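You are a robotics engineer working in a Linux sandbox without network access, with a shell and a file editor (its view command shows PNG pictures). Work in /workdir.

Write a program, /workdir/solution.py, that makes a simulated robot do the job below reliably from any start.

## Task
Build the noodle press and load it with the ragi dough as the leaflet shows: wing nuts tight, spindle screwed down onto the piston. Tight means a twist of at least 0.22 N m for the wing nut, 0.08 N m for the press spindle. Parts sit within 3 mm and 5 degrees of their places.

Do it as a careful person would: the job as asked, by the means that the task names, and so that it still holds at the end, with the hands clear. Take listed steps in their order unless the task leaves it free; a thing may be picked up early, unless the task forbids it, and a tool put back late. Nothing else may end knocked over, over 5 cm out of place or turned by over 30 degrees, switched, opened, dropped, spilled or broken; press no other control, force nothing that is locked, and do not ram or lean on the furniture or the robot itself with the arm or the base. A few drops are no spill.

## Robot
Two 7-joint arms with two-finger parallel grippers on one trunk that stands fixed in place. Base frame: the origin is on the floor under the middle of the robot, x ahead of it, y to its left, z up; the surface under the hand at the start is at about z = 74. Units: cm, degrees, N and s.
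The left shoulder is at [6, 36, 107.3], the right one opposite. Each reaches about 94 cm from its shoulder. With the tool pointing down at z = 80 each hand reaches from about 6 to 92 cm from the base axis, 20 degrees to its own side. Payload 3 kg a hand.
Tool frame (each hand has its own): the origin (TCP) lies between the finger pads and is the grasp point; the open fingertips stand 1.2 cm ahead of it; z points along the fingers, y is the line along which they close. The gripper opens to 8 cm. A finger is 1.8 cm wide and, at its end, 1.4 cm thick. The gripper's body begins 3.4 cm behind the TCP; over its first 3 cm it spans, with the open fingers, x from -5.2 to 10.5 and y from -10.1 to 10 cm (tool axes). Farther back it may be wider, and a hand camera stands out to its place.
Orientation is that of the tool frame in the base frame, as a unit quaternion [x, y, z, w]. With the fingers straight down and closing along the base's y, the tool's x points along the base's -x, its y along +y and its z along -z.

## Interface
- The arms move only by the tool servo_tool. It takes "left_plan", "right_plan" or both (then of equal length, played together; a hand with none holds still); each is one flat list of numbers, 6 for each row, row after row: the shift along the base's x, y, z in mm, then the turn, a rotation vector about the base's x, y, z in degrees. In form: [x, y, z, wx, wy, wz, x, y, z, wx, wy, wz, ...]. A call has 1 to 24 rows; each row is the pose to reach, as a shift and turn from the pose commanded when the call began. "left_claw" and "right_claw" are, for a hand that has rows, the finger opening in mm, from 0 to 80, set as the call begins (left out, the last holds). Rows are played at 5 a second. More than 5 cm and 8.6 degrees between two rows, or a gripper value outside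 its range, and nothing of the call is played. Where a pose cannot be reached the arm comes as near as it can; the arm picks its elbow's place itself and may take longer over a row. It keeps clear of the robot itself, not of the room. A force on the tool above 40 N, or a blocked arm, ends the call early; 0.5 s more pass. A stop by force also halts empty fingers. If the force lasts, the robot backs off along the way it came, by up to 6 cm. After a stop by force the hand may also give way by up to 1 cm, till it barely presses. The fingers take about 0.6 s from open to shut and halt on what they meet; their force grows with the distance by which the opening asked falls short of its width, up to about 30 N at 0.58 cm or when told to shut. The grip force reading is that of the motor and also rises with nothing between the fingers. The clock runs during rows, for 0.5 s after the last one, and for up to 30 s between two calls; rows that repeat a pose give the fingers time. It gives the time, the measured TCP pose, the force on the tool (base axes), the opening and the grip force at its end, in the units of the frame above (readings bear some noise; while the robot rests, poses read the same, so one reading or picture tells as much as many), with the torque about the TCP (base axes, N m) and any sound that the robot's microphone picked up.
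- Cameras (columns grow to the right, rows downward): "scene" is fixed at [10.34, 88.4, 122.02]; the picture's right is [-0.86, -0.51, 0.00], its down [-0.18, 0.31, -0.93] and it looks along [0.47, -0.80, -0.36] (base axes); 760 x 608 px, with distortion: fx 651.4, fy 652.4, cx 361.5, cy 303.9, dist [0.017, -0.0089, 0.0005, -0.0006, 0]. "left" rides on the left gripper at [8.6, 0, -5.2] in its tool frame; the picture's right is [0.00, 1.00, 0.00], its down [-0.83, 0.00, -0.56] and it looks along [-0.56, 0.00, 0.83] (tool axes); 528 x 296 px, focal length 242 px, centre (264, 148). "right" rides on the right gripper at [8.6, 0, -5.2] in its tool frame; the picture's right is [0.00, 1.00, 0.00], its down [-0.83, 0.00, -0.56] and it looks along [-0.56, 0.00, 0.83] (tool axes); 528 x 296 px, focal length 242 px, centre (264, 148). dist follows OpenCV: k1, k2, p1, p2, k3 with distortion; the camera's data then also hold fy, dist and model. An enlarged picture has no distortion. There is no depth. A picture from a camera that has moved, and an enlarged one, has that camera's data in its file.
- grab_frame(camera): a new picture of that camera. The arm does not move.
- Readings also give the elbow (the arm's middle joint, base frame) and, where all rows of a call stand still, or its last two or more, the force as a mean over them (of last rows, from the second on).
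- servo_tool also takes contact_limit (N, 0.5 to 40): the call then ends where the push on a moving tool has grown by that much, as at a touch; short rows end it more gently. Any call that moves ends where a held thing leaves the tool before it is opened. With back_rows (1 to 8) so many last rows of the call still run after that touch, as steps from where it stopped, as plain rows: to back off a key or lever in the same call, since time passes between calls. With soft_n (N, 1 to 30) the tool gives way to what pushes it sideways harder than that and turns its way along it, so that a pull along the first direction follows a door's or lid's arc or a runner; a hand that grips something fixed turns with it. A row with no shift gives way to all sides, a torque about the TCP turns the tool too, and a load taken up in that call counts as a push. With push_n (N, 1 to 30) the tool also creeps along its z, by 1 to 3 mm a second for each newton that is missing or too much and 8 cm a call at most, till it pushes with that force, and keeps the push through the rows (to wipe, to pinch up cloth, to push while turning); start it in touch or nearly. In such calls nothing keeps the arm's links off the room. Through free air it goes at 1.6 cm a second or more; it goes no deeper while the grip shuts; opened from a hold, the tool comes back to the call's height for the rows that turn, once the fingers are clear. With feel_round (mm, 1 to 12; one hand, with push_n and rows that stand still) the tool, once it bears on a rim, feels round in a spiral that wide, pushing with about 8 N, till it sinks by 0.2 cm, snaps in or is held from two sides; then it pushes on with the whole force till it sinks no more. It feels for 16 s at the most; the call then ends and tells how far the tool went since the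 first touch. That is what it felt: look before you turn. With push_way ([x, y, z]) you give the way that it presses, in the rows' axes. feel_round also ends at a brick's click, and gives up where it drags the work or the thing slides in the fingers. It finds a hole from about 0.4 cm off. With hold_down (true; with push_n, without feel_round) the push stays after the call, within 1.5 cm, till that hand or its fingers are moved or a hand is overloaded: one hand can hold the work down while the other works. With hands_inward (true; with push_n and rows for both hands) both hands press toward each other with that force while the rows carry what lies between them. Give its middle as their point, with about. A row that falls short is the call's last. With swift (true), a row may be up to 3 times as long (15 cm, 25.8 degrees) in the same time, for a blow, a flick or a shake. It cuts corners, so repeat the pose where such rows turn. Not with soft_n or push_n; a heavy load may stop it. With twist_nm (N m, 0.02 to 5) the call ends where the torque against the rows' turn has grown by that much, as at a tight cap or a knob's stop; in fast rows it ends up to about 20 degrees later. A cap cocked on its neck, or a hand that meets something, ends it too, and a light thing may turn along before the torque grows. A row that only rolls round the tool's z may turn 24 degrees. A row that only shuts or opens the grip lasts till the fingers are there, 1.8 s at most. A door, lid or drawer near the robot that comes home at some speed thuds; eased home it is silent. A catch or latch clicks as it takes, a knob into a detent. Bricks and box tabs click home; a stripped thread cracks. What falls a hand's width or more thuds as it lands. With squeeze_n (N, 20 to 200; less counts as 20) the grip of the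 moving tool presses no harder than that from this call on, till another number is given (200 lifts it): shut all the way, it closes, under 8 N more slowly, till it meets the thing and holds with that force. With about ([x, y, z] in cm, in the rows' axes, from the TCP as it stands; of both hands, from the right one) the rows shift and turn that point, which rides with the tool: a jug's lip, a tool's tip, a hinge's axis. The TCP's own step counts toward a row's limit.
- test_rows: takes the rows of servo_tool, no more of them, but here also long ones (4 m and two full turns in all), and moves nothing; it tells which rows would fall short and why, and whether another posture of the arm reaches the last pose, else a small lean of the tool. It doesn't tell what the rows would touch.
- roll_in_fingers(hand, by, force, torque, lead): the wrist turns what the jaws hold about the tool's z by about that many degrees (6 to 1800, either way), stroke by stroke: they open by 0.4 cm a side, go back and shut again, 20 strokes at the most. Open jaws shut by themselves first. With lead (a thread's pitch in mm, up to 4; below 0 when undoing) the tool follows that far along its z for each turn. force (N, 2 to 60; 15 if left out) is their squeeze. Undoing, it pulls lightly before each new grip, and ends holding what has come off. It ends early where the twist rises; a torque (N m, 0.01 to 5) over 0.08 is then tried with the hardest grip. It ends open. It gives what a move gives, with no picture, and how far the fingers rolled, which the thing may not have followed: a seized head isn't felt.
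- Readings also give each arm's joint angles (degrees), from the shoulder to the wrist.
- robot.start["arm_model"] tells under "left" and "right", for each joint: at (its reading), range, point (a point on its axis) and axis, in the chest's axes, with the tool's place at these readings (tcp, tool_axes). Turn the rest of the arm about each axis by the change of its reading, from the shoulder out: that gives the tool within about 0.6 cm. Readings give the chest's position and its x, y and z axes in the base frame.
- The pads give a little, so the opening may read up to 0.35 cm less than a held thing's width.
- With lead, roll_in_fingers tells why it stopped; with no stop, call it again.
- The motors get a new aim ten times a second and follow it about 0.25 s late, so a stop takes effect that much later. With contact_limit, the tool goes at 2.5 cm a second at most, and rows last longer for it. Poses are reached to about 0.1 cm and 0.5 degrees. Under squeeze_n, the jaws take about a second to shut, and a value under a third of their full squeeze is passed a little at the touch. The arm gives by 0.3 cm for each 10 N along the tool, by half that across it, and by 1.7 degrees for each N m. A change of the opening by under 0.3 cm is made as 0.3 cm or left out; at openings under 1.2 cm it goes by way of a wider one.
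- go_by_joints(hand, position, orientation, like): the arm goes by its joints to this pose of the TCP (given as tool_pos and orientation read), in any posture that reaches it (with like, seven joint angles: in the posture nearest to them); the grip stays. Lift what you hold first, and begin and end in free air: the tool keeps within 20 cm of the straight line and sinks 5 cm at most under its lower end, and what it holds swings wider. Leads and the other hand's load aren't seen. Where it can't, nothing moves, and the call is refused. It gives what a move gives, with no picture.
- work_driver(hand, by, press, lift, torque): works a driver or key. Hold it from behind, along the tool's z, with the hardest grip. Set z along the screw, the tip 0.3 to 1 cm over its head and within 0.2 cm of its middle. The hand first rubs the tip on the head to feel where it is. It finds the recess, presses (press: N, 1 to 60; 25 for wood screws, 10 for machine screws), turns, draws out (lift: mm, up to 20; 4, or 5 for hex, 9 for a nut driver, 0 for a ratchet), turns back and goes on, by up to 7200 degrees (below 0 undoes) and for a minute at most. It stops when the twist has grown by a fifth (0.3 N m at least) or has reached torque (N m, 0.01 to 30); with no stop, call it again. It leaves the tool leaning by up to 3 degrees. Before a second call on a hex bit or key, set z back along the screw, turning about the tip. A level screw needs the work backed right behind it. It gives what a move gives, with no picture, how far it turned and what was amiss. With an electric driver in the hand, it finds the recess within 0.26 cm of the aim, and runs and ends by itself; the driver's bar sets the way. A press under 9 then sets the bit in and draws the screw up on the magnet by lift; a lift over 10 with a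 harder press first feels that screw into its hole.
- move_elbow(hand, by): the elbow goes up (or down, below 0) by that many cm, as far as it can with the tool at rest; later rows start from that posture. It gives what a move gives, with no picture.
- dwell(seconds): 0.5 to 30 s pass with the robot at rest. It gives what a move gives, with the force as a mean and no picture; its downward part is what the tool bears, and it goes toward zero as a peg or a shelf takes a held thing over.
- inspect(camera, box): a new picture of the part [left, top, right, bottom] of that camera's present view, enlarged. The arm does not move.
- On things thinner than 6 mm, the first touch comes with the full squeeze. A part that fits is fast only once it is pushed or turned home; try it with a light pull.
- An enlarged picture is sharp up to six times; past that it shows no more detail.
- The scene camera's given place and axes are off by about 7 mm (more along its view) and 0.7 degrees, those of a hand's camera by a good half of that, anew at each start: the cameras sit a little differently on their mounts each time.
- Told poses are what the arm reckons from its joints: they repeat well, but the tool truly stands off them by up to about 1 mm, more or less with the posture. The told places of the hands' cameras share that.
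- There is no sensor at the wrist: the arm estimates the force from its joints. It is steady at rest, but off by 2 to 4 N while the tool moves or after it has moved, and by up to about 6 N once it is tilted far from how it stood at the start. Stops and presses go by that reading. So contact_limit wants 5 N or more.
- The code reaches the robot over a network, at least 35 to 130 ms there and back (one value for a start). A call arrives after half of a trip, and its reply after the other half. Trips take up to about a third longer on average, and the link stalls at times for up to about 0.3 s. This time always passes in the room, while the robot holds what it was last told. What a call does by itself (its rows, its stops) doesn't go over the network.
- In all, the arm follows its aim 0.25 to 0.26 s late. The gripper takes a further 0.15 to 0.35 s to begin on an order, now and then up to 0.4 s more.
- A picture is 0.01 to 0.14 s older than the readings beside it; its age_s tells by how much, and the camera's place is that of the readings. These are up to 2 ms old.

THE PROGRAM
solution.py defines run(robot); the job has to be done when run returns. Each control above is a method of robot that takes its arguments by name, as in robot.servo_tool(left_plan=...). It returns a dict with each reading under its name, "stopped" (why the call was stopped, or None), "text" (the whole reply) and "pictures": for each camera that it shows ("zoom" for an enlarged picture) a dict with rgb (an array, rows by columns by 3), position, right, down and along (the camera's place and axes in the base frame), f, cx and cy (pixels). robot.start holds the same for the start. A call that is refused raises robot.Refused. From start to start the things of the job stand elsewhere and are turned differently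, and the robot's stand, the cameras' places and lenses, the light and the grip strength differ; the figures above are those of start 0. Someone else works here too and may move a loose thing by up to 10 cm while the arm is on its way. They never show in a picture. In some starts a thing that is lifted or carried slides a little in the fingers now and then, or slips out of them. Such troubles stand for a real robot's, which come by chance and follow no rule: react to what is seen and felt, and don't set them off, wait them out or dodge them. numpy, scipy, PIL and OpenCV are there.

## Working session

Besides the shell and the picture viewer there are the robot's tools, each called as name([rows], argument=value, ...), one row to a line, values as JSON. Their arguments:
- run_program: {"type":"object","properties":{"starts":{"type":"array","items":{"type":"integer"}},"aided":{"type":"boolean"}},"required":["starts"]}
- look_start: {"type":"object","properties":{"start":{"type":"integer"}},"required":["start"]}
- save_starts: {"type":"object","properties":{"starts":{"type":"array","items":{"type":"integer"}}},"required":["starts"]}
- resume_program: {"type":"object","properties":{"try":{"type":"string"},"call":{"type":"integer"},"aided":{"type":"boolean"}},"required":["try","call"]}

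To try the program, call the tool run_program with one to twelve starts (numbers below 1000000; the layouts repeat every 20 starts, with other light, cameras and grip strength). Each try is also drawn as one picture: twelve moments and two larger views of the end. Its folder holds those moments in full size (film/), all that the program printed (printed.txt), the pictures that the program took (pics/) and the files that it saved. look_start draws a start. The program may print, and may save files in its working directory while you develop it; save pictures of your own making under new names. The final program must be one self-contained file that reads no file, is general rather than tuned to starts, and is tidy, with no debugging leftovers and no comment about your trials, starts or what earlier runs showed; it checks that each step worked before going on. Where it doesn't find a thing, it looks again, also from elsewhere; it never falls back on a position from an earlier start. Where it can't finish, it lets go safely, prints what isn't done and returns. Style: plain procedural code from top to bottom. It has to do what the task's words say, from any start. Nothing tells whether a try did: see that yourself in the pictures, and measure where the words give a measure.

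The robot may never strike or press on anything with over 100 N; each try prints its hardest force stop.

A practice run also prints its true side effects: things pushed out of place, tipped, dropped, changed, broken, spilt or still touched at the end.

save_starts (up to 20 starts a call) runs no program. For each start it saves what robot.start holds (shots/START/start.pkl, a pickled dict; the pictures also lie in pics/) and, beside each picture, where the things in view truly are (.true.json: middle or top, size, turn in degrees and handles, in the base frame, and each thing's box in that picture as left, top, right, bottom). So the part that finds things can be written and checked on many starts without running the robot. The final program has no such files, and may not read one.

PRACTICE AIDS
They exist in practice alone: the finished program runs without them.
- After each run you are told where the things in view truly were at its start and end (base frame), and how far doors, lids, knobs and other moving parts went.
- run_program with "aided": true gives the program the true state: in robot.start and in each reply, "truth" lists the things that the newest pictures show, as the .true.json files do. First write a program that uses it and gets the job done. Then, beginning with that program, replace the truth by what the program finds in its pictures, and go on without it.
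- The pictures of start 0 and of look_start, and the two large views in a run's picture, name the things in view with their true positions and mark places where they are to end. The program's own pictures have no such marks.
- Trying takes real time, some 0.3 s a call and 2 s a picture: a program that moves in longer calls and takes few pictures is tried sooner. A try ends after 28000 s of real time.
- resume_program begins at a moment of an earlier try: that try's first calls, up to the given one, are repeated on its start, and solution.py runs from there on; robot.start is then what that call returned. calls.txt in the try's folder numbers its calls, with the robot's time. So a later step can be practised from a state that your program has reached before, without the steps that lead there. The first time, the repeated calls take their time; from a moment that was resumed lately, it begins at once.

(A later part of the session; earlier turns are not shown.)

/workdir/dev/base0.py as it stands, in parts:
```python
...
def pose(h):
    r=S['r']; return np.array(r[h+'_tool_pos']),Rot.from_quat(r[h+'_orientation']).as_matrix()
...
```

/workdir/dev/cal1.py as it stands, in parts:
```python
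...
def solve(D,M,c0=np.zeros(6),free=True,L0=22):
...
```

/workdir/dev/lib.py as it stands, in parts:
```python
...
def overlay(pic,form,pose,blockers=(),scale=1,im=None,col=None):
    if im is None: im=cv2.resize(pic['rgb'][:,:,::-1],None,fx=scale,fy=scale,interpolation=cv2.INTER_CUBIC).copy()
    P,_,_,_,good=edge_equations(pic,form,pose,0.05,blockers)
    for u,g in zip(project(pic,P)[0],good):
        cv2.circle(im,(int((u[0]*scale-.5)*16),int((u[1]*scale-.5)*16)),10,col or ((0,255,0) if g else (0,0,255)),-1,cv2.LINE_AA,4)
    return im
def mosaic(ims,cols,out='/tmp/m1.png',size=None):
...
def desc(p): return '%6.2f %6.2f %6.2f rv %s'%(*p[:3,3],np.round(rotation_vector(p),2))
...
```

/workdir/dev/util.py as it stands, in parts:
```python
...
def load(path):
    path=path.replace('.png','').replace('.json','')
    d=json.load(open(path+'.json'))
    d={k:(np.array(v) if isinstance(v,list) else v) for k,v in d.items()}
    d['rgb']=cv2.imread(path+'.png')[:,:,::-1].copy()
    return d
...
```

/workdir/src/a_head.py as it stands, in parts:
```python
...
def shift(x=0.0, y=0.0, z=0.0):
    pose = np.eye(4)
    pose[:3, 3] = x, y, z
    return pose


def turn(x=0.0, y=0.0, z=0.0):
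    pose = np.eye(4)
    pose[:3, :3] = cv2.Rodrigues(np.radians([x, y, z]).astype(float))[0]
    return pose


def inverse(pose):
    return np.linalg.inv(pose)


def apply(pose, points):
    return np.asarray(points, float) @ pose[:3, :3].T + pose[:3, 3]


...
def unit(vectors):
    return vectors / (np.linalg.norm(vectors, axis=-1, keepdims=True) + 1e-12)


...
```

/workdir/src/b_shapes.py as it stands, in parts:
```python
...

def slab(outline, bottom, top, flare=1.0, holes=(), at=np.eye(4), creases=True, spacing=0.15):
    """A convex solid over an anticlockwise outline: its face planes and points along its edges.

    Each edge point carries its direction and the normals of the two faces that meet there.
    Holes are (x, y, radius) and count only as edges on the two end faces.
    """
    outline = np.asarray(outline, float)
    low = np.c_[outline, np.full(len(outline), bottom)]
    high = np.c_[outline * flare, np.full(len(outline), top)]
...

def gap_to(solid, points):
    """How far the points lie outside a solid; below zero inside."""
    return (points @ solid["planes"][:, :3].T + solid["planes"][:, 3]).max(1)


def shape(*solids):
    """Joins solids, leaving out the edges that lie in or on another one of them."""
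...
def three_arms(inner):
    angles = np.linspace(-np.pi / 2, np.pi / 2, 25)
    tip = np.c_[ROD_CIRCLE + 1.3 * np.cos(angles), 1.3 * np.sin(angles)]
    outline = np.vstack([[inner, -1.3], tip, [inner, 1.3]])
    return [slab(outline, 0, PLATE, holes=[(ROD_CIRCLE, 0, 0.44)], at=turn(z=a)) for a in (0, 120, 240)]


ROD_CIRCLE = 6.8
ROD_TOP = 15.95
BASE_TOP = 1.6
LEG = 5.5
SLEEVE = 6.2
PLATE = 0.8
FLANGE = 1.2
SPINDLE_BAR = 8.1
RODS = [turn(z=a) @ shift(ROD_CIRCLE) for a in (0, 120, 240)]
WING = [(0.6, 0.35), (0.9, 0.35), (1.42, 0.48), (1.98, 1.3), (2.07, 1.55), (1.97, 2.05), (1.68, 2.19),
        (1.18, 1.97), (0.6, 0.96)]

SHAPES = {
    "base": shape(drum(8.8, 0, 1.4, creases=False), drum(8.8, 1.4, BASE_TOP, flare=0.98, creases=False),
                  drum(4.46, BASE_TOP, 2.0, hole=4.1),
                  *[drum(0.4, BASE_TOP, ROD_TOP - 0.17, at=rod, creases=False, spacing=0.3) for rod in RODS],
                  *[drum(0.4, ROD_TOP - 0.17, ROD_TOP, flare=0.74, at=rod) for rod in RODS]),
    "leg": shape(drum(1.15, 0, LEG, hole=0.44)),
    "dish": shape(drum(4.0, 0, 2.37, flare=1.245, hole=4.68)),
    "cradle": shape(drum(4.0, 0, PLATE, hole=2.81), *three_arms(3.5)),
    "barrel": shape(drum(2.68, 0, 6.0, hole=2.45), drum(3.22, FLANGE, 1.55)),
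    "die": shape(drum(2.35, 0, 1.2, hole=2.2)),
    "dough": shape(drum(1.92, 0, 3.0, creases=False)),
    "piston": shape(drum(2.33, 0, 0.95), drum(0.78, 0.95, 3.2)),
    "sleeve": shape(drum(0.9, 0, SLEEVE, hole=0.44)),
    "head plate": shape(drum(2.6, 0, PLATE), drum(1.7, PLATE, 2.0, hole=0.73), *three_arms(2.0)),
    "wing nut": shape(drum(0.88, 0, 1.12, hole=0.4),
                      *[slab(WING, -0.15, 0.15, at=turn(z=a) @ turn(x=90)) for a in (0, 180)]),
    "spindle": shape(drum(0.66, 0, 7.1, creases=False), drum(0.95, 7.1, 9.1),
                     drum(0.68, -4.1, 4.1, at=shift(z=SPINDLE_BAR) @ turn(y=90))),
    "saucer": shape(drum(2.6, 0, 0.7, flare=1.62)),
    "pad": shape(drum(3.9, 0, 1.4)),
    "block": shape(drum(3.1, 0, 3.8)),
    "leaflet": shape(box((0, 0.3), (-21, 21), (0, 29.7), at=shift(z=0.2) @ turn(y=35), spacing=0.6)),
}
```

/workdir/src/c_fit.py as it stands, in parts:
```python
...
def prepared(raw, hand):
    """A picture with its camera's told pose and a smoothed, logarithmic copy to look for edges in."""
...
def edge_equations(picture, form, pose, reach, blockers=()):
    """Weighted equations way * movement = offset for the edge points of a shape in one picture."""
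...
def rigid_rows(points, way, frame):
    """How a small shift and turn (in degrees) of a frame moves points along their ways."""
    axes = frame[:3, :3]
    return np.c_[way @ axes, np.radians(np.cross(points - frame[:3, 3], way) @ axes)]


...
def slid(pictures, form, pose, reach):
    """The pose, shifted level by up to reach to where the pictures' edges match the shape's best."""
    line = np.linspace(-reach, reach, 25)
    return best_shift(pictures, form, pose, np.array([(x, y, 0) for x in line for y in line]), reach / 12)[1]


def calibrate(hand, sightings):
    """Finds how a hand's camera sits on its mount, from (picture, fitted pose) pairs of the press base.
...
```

View /tmp/m1.png

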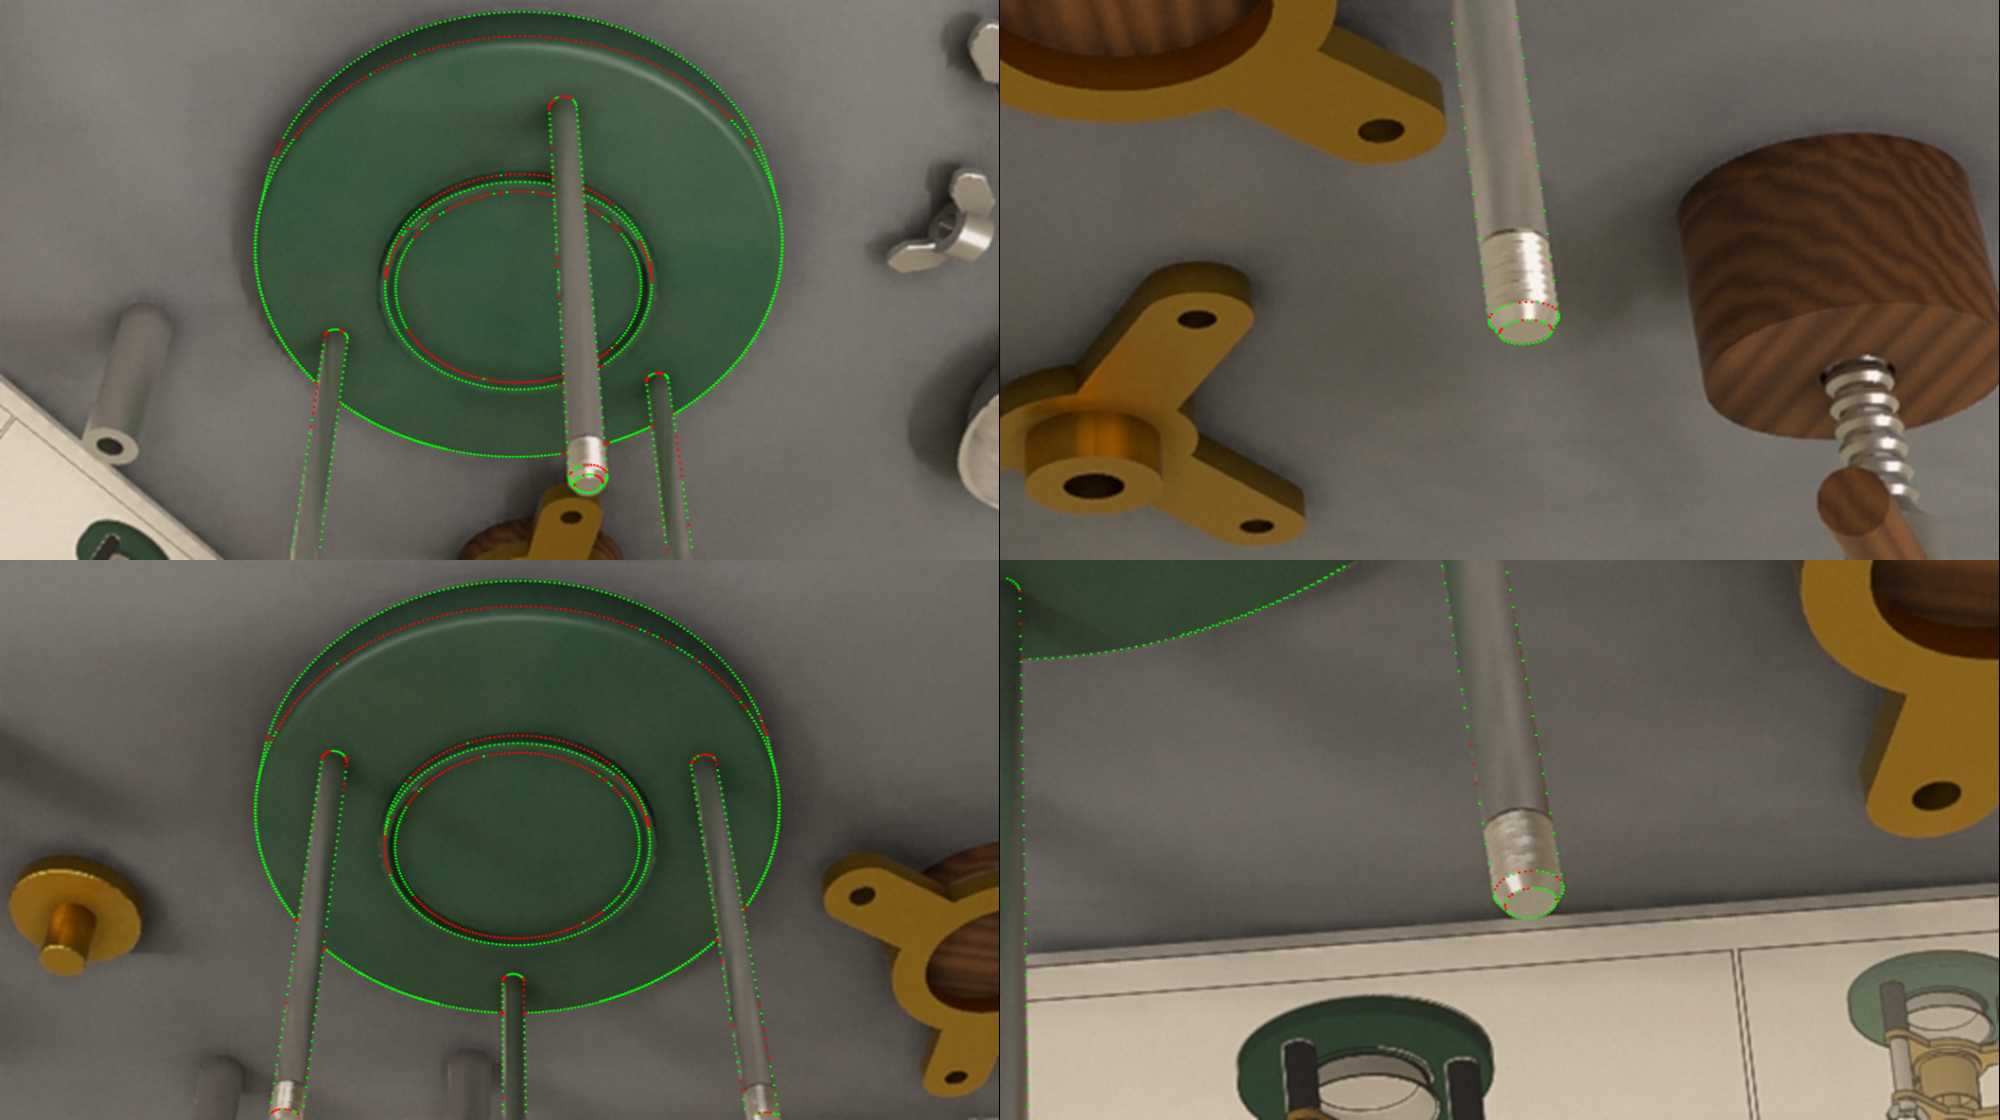

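```bash
cd /workdir && python - <<'EOF'
s=open('src/b_shapes.py').read()
i=s.index('def slab('); j=s.index('def gap_to(')
s=s[:i]+'''def solid_of(outline, profile, holes=(), at=np.eye(4), creases=(0, -1), spacing=0.15):
    """A convex solid: an anticlockwise outline, scaled at each (height, scale) of a profile.

    It is kept as face planes and as points along its edges, each with the edge's direction, the
    normals of the two faces that meet there and whether it is a crease, which shows even where
    it is no outline. Holes are (x, y, radius) and count only as edges on the two end faces.
    """
    outline = np.asarray(outline, float)
    rings = [np.c_[outline * scale, np.full(len(outline), height)] for height, scale in profile]
    walls = [unit(np.cross(np.roll(low, -1, 0) - low, high - low)) for low, high in zip(rings, rings[1:])]
    up = np.tile([0.0, 0, 1], (len(outline), 1))
    runs = []
    for i, (ring, below, above) in enumerate(zip(rings, [-up, *walls], [*walls, up])):
        faces = (above, below) if i else (below, above)
        runs.append((ring, np.roll(ring, -1, 0), *faces, i in creases or i - len(rings) in creases))
    for low, high, wall in zip(rings, rings[1:], walls):
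        runs.append((low, high, np.roll(wall, 1, 0), wall, False))
    for x, y, radius in holes:
        rim = circle(radius, x, y)
        for (height, _), side in ((profile[0], -1), (profile[-1], 1)):
            ring, face = np.c_[rim, np.full(len(rim), height)], np.tile([0.0, 0, side], (len(rim), 1))
            runs.append((ring, np.roll(ring, -1, 0), face, face, True))
    edges = []
    for starts, ends, faces, others, crease in runs:
        counts = np.maximum(1, np.round(np.linalg.norm(ends - starts, axis=1) / spacing)).astype(int)
        which = np.repeat(np.arange(len(starts)), counts)
        parts = np.concatenate([(np.arange(count) + 0.5) / count for count in counts])[:, None]
        vectors = [v[which] @ at[:3, :3].T for v in (unit(ends - starts), faces, others)]
        edges.append(np.c_[apply(at, starts[which] + (ends - starts)[which] * parts), *vectors, np.full(len(which), crease)])
    planes = np.vstack([*(np.c_[wall, -(wall * ring).sum(1)] for wall, ring in zip(walls, rings)),
                        [0, 0, 1, -profile[-1][0]], [0, 0, -1, profile[0][0]]])
    return {"edges": np.vstack(edges), "planes": planes @ inverse(at), "corners": apply(at, np.vstack(rings))}


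def circle(radius, x=0.0, y=0.0):
    angles = np.linspace(0, 2 * np.pi, int(np.clip(radius * 20, 28, 72)), endpoint=False)
    return np.c_[np.cos(angles), np.sin(angles)] * radius / np.cos(angles[1] / 2) ** 0.5 + [x, y]


def lathe(*profile, hole=0.0, **more):
    """A round solid through the given (radius, height) points."""
    first = profile[0][0]
    return solid_of(circle(first), [(z, r / first) for r, z in profile], [(0, 0, hole)] if hole else (), **more)


def drum(radius, bottom, top, **more):
    return lathe((radius, bottom), (radius, top), **more)


def slab(outline, bottom, top, **more):
    return solid_of(outline, [(bottom, 1), (top, 1)], **more)


def box(xs, ys, zs, **more):
    return slab([(xs[0], ys[0]), (xs[1], ys[0]), (xs[1], ys[1]), (xs[0], ys[1])], *zs, **more)


'''+s[j:]
i=s.index('SHAPES = {')
s=s[:i]+'''SHAPES = {
    "base": shape(lathe((8.8, 0), (8.8, 1.3), (8.5, BASE_TOP), creases=()), drum(4.5, BASE_TOP, 2.0, hole=4.2),
                  *[lathe((0.4, BASE_TOP), (0.4, ROD_TOP - 1.05), (0.4, ROD_TOP - 0.17), (0.295, ROD_TOP),
                          at=rod, creases=(1, -1), spacing=0.25) for rod in RODS]),
    "leg": shape(drum(1.15, 0, LEG, hole=0.44)),
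    "dish": shape(lathe((4.0, 0), (4.98, 2.37), hole=4.68)),
    "cradle": shape(drum(4.0, 0, PLATE, hole=2.81), *three_arms(3.5)),
    "barrel": shape(drum(2.68, 0, 6.0, hole=2.45), drum(3.22, FLANGE, 1.55)),
    "die": shape(drum(2.35, 0, 1.2, hole=2.2)),
    "dough": shape(lathe((1.92, 0), (1.92, 2.8), (1.6, 3.1), creases=())),
    "piston": shape(drum(2.33, 0, 0.95), drum(0.78, 0.95, 3.2)),
    "sleeve": shape(drum(0.9, 0, SLEEVE, hole=0.44)),
    "head plate": shape(drum(2.6, 0, PLATE), drum(1.7, PLATE, 2.0, hole=0.73), *three_arms(2.0)),
    "wing nut": shape(drum(0.88, 0, 1.12, hole=0.4),
                      *[slab(WING, -0.15, 0.15, at=turn(z=a) @ turn(x=90)) for a in (0, 180)]),
    "spindle": shape(drum(0.66, 0, 7.1, creases=()), drum(0.95, 7.1, 9.1),
                     drum(0.68, -4.1, 4.1, at=shift(z=SPINDLE_BAR) @ turn(y=90))),
    "saucer": shape(lathe((2.6, 0), (4.2, 0.7))),
    "pad": shape(drum(3.9, 0, 1.4)),
    "block": shape(drum(3.1, 0, 3.8)),
    "leaflet": shape(box((0, 0.3), (-21, 21), (0, 29.7), at=shift(z=0.2) @ turn(y=30.3), spacing=0.6)),
}


'''
open('src/b_shapes.py','w').write(s)
EOF
cat > dev/dims.py <<'EOF'
def optimise(build,x0,groups,free,fixed=(),iters=6,blockers=lambda p:()):
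    """groups: list of (pictures,pose). Gauss-Newton on dims by finite differences of mean offsets."""
    from scipy.spatial import cKDTree
    x=np.array(x0,float); poses=[g[1] for g in groups]
    for it in range(iters):
        reach=[.25,.2,.12,.08,.05,.05][min(it,5)]
        form=build(*x); n=len(x); H=np.eye(n)/.3**2; b=np.zeros(n); good=[]
        alts=[build(*(x+np.eye(n)[k]*.02)) for k in range(n)]
        for gi,(P,_) in enumerate(groups):
            poses[gi],q=fit(P,form,poses[gi],free,reach*2,blockers=blockers(poses[gi])); pose=poses[gi]; good.append(q)
            N=np.zeros((n+6,n+6)); r=np.zeros(n+6); N[n:,n:]=np.diag(1/np.square(free))
            for pic in P:
                pts,way,off,w,_=edge_equations(pic,form,pose,reach,blockers(pose))
                if not len(pts): continue
                loc=apply(inverse(pose),pts); J=np.zeros((len(pts),n))
                for k,a in enumerate(alts):
                    E=a['edges']; _,i=cKDTree(E[:,:3]).query(loc); d=E[i,:3]-loc; d-=E[i,3:6]*(d*E[i,3:6]).sum(1)[:,None]
                    J[:,k]=np.clip(((d@pose[:3,:3].T)*way).sum(1)/.02,-1.5,1.5)
                J=np.c_[J,rigid_rows(pts,way,shift(*pose[:3,3]))]; N+=J.T@(J*w[:,None]); r+=J.T@(off*w)
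            K=np.linalg.inv(N[n:,n:]); H+=N[:n,:n]-N[:n,n:]@K@N[n:,:n]; b+=r[:n]-N[:n,n:]@K@r[n:]
        for k in fixed: H[k,k]+=1e9
        x+=np.linalg.solve(H,b)
    print('  dims',x,'\n  sd  ',np.sqrt(np.diag(np.linalg.inv(H))),'share %.2f'%np.mean(good))
    return x,poses
EOF
cat > dev/t7.py <<'EOF'
exec(open('dev/lib.py').read()); exec(open('dev/dims.py').read())
G=[]
for f,b in (('runs/007_start7/D.pkl',shift(65.6,15.7,74)),('runs/007_start11/D.pkl',None)):
    D=[d for d in pickle.load(open(f,'rb')) if d[0]!='finger']
    if b is None: b=shift(*D[0][2][:2],74)
    for i in range(0,len(D),5):
        P=[prepared(d[3],d[1]) for d in D[i:i+5]]
        g=slid(P[:1],SHAPES['base'],b,1.2)
        p,q=fit(P[:1],SHAPES['base'],g,[1,1,1,.5,.5,5],.6)
        G.append((P,p))
def build(R,z1,top,r2,ro,ri,zr,rr,zt,zc,zT,rt):
    return shape(lathe((R, 0), (R, z1), (r2, top), creases=()), drum(ro, top, zr, hole=ri),
                  *[lathe((rr, top), (rr, zt), (rr, zc), (rt, zT), at=rod, creases=(1, -1), spacing=0.25) for rod in RODS])
x,poses=optimise(build,[8.8,1.3,1.6,8.5,4.6,4.3,2.0,.4,14.9,15.78,15.95,.295],G,[1,1,1,1,1,5],iters=8)
f=build(*x)
mosaic([overlay(x,f,poses[i],scale=2) for i in (1,5) for x in (G[i][0][1],G[i][0][3])],2,size=(900,504))
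EOF
OMP_NUM_THREADS=1 python dev/t7.py
```

```text
  dims [ 8.768  1.519  1.783  8.571  4.598  4.341  2.221  0.399 14.917 15.798 15.966  0.3  ] 
  sd   [0.004 0.026 0.025 0.017 0.002 0.002 0.021 0.001 0.021 0.022 0.021 0.001] share 0.87
```

View /tmp/m1.png

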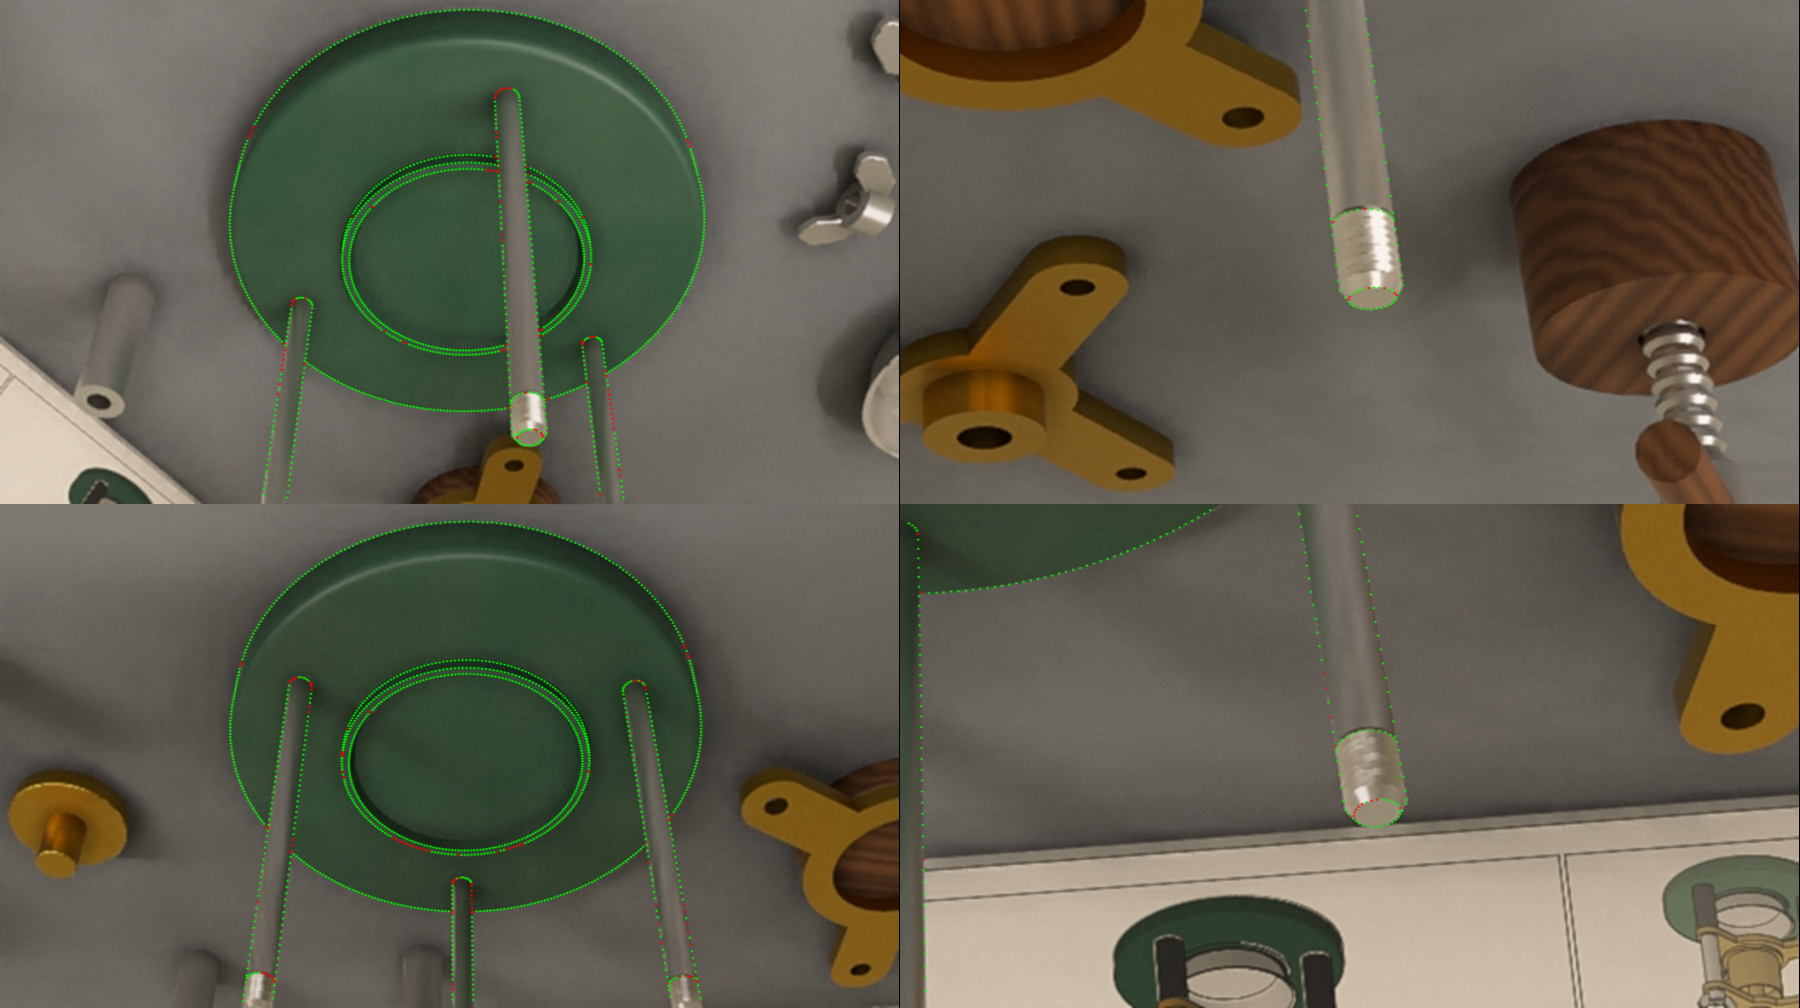

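```bash
cd /workdir && python - <<'EOF'
s=open('src/b_shapes.py').read()
s=s.replace('''lathe((8.8, 0), (8.8, 1.3), (8.5, BASE_TOP), creases=()), drum(4.5, BASE_TOP, 2.0, hole=4.2),''','''lathe((8.77, -0.04), (8.77, 1.47), (8.57, BASE_TOP), creases=()), drum(4.6, BASE_TOP, 2.18, hole=4.34),''')
s=s.replace('(0.295, ROD_TOP)','(0.3, ROD_TOP)').replace('ROD_TOP = 15.95','ROD_TOP = 15.92').replace('BASE_TOP = 1.6','BASE_TOP = 1.74')
open('src/b_shapes.py','w').write(s)
EOF
cat > dev/t8.py <<'EOF'
exec(open('dev/lib.py').read()); exec(open('dev/dims.py').read())
for f,b in (('runs/007_start11/D.pkl',None),('runs/007_start7/D.pkl',shift(65.6,15.7,74))):
    state['mount']={h:np.eye(4) for h in HANDS}
    D=[d for d in pickle.load(open(f,'rb')) if d[0]!='finger']
    if b is None: b=shift(*D[0][2][:2],74)
    for h in HANDS:
        Sg=[];G=[]
        E=[d for d in D if d[1]==h]
        for i in range(0,len(E),5):
            P=[prepared(d[3],d[1]) for d in E[i:i+5]]
            g=slid(P[:1],SHAPES['base'],b,1.2)
            p,q=fit(P[:1],SHAPES['base'],g,[1,1,1,.5,.5,5],.6)
            Sg.append((P[0],p)); G.append(P)
        B=calibrate(h,Sg); print(h,'mount',desc(state['mount'][h]),' base',desc(B))
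        for P in G:
            p,q=fit(P[:1],SHAPES['base'],B,[1,1,1,.5,.5,5],.3); p2,q=fit(P,SHAPES['base'],B,[1,1,1,.5,.5,5],.3)
            print('    ',desc(inverse(B)@p),'|',desc(inverse(B)@p2))
D=pickle.load(open('runs/006_start7/D.pkl','rb'))
P=[prepared(d[3],d[1]) for d in D]
F=[1,1,.05,.1,.1,10]
def go(n,a,b,g,build,x0,fixed=(),**k):
    print(n); p,q=fit(P[a:b],SHAPES[n],g,[1,1,.3,.3,.3,10],blockers=k.get('blockers',lambda p:())(g)); print('  ',desc(p),q)
    x,ps=optimise(build,x0,[([pic],p) for pic in P[a:b]],F,fixed,**k); ims.extend(overlay(pic,build(*x),p_) for pic,p_ in zip(P[a:a+2],ps))
ims=[]
go('barrel',0,3,shift(72.1,-12.6,74),lambda r,ri,h,rf,z0,z1:shape(drum(r,0,h,hole=ri),drum(rf,z0,z1)),[2.7,2.5,6,3.22,1.2,1.55],(2,))
go('die',3,6,shift(52.1,-22.8,74),lambda r,ri,h:shape(drum(r,0,h,hole=ri)),[2.35,2.2,1.2])
go('dough',6,9,shift(49.8,-2.7,74.4),lambda r,z,r2,h,r0:shape(lathe((r0,0),(r,.3),(r,z),(r2,h),creases=())),[1.92,2.8,1.6,3.1,1.7],(3,))
go('saucer',6,9,shift(49.8,-2.7,74),lambda r,h:shape(lathe((2.6,0),(r,h))),[4.2,.7])
go('piston',9,12,shift(69.8,-.5,74),lambda r,z,r2,h:shape(drum(r,0,z),drum(r2,z,h)),[2.33,.95,.78,3.2])
go('leg',12,15,shift(61.8,-24.6,74),lambda r,ri,h:shape(drum(r,0,h,hole=ri)),[1.15,.44,5.5])
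go('sleeve',15,18,shift(78.9,-21.9,74),lambda r,ri,h:shape(drum(r,0,h,hole=ri)),[.9,.44,6.2])
go('dish',25,28,shift(47.3,29.6,74),lambda r0,r,ri,h:shape(lathe((r0,0),(r,h),hole=ri)),[4,4.98,4.68,2.37],(3,))
go('cradle',28,31,shift(70.86,33.64,75.4),lambda r,ri:shape(drum(r,0,PLATE,hole=ri),*three_arms(3.5)),[4,2.81])
go('head plate',31,34,shift(78.29,53.66,74)@turn(z=-9.8),lambda r,rb,h,ri:shape(drum(r, 0, PLATE), drum(rb, PLATE, h, hole=ri), *three_arms(2.0)),[2.6,1.7,2,.73])
go('block',34,38,shift(59.75,49.5,74),lambda r,h:shape(drum(r,0,h)),[3.1,3.8])
go('spindle',34,38,shift(59.75,49.5,74)@turn(z=97),lambda rt,rh,z0,z1,rb,L,zb:shape(drum(rt,4,z0,creases=()),drum(rh,z0,z1),drum(rb,-L,L,at=shift(z=zb)@turn(y=90))),[.66,.95,7.3,9.2,.68,4.1,8.3])
mosaic(ims,4,size=(480,270))
EOF
OMP_NUM_THREADS=1 python dev/t8.py | grep -v '  sd'
```

```text
left mount   0.41   0.14  -0.02 rv [ 0.02  0.47 -0.14]  base  62.90  24.93  74.08 rv [-0.03  0.03 -0.07]
      -0.00   0.00  -0.03 rv [-0.   0.  -0.1] |   0.02   0.01  -0.06 rv [-0.01  0.01  0.01]
       0.04   0.02   0.05 rv [-0.05 -0.02  0.03] |   0.05  -0.02   0.02 rv [-0.09 -0.06  0.03]
       0.02   0.02   0.01 rv [-0.01 -0.02 -0.02] |   0.00   0.01  -0.05 rv [-0.02  0.04 -0.01]
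      -0.05  -0.01   0.05 rv [-0.03  0.12  0.03] |  -0.03  -0.01  -0.02 rv [-0.1   0.03 -0.02]
      -0.02  -0.01   0.04 rv [-0.19  0.08 -0.1 ] |   0.00  -0.02  -0.00 rv [-0.14  0.02 -0.03]
       0.05  -0.02  -0.11 rv [-0.04  0.14  0.04] |   0.03  -0.02  -0.07 rv [-0.03  0.11  0.02]
right mount  -0.14   0.07   0.10 rv [ 0.37  0.13 -0.19]  base  63.05  24.92  73.99 rv [-0.01 -0.   -0.31]
      -0.01  -0.01   0.02 rv [ 0.   -0.06 -0.14] |  -0.02   0.02   0.02 rv [-0.03 -0.1  -0.1 ]
      -0.01   0.03  -0.01 rv [0.07 0.04 0.06] |  -0.01   0.04   0.00 rv [0.07 0.04 0.08]
       0.01   0.02   0.01 rv [-0.03 -0.08 -0.06] |   0.02   0.03  -0.00 rv [-0.04 -0.03  0.05]
       0.01   0.01   0.04 rv [-0.03 -0.11 -0.09] |   0.01   0.01   0.02 rv [-0.04 -0.03  0.06]
       0.01  -0.01   0.04 rv [-0.04 -0.1  -0.07] |   0.01  -0.00   0.01 rv [-0.06 -0.03  0.07]
       0.02  -0.03  -0.11 rv [-0.04  0.14  0.16] |  -0.01  -0.04  -0.07 rv [-0.08  0.09  0.12]
left mount   0.26   0.01  -0.56 rv [-0.06 -0.04 -0.32]  base  65.60  15.72  74.04 rv [ 0.    0.03 -0.63]
       0.01   0.04  -0.01 rv [ 0.05 -0.04 -0.06] |   0.02   0.00  -0.02 rv [ 0.03 -0.04  0.07]
       0.03  -0.03   0.00 rv [-0.01  0.01  0.08] |   0.04  -0.05  -0.03 rv [-0.05  0.05  0.07]
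       0.01   0.02  -0.02 rv [ 0.06 -0.   -0.11] |   0.04   0.01  -0.07 rv [0.02 0.03 0.03]
      -0.05  -0.07   0.04 rv [0.   0.05 0.01] |   0.01   0.04  -0.01 rv [ 0.   -0.09  0.06]
      -0.03  -0.02   0.04 rv [-0.1   0.09 -0.03] |  -0.02  -0.02  -0.01 rv [-0.07  0.03  0.06]
       0.08   0.01  -0.12 rv [-0.02  0.15 -0.11] |   0.01   0.01  -0.04 rv [-0.01  0.09  0.03]
right mount  -0.43  -0.28   0.21 rv [-0.27 -0.13 -0.14]  base  65.54  15.77  73.99 rv [-0.    0.01 -0.72]
       0.02   0.00   0.09 rv [ 0.11 -0.06 -0.12] |   0.01   0.04  -0.02 rv [ 0.02  0.01 -0.11]
      -0.01   0.02  -0.02 rv [-0.01  0.04  0.01] |  -0.04   0.01  -0.01 rv [-0.02  0.05  0.09]
       0.01  -0.00   0.02 rv [-0.    0.    0.02] |  -0.00   0.01   0.01 rv [-0.02  0.06  0.07]
      -0.01  -0.00   0.01 rv [-0.01  0.01  0.02] |  -0.00   0.02   0.02 rv [-0.02  0.05  0.05]
      -0.02   0.00  -0.01 rv [-0.01  0.05  0.03] |  -0.01   0.02   0.01 rv [0.   0.08 0.06]
       0.00  -0.00  -0.06 rv [-0.04  0.15 -0.09] |  -0.04  -0.04  -0.05 rv [-0.1   0.13 -0.02]
barrel
    72.08 -12.52  74.00 rv [ 0.65  0.06 -0.35] 0.7682926829268293
  dims [2.728 2.556 6.    3.211 1.14  1.559] 
die
    52.03 -22.68  73.96 rv [-0.1   0.12 -2.21] 0.975975975975976
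  dims [2.36  2.21  1.063] 
dough
    49.70  -2.65  74.37 rv [-0.14 -0.07 -0.36] 0.8290322580645161
  dims [1.915 2.772 1.647 3.1   1.691] 
saucer
    49.72  -2.62  73.91 rv [ 0.2  -0.01 -0.58] 0.8846153846153846
  dims [4.194 0.71 ] 
piston
    69.71  -0.33  74.02 rv [-0.02  0.28 -1.66] 0.9195804195804196
  dims [2.341 0.814 0.783 3.021] 
leg
    61.81 -24.46  73.92 rv [-0.51  0.18 -2.46] 0.9336283185840708
  dims [1.144 0.442 5.506] 
sleeve
    78.89 -21.80  73.96 rv [-0.01 -0.13  1.92] 0.968609865470852
  dims [0.902 0.439 6.208] 
dish
    47.25  29.64  73.96 rv [ 0.21 -0.33  0.02] 0.9439775910364145
  dims [3.854 4.981 4.682 2.37 ] 
cradle
    70.87  33.67  75.33 rv [-0.14 -0.09  0.18] 0.754079254079254
  dims [4.005 2.816] 
head plate
    78.29  53.66  73.98 rv [ 0.05  0.21 -9.61] 0.9760999456816948
  dims [2.593 1.703 2.    0.738] 
block
    59.67  49.61  74.15 rv [-0.    0.03 -2.39] 0.7577777777777778
  dims [3.15  3.953] 
spindle
    59.73  49.62  74.23 rv [ 0.12  0.09 96.55] 0.6528189910979229
  dims [0.71  0.979 7.154 8.97  0.667 3.997 8.118] 
```

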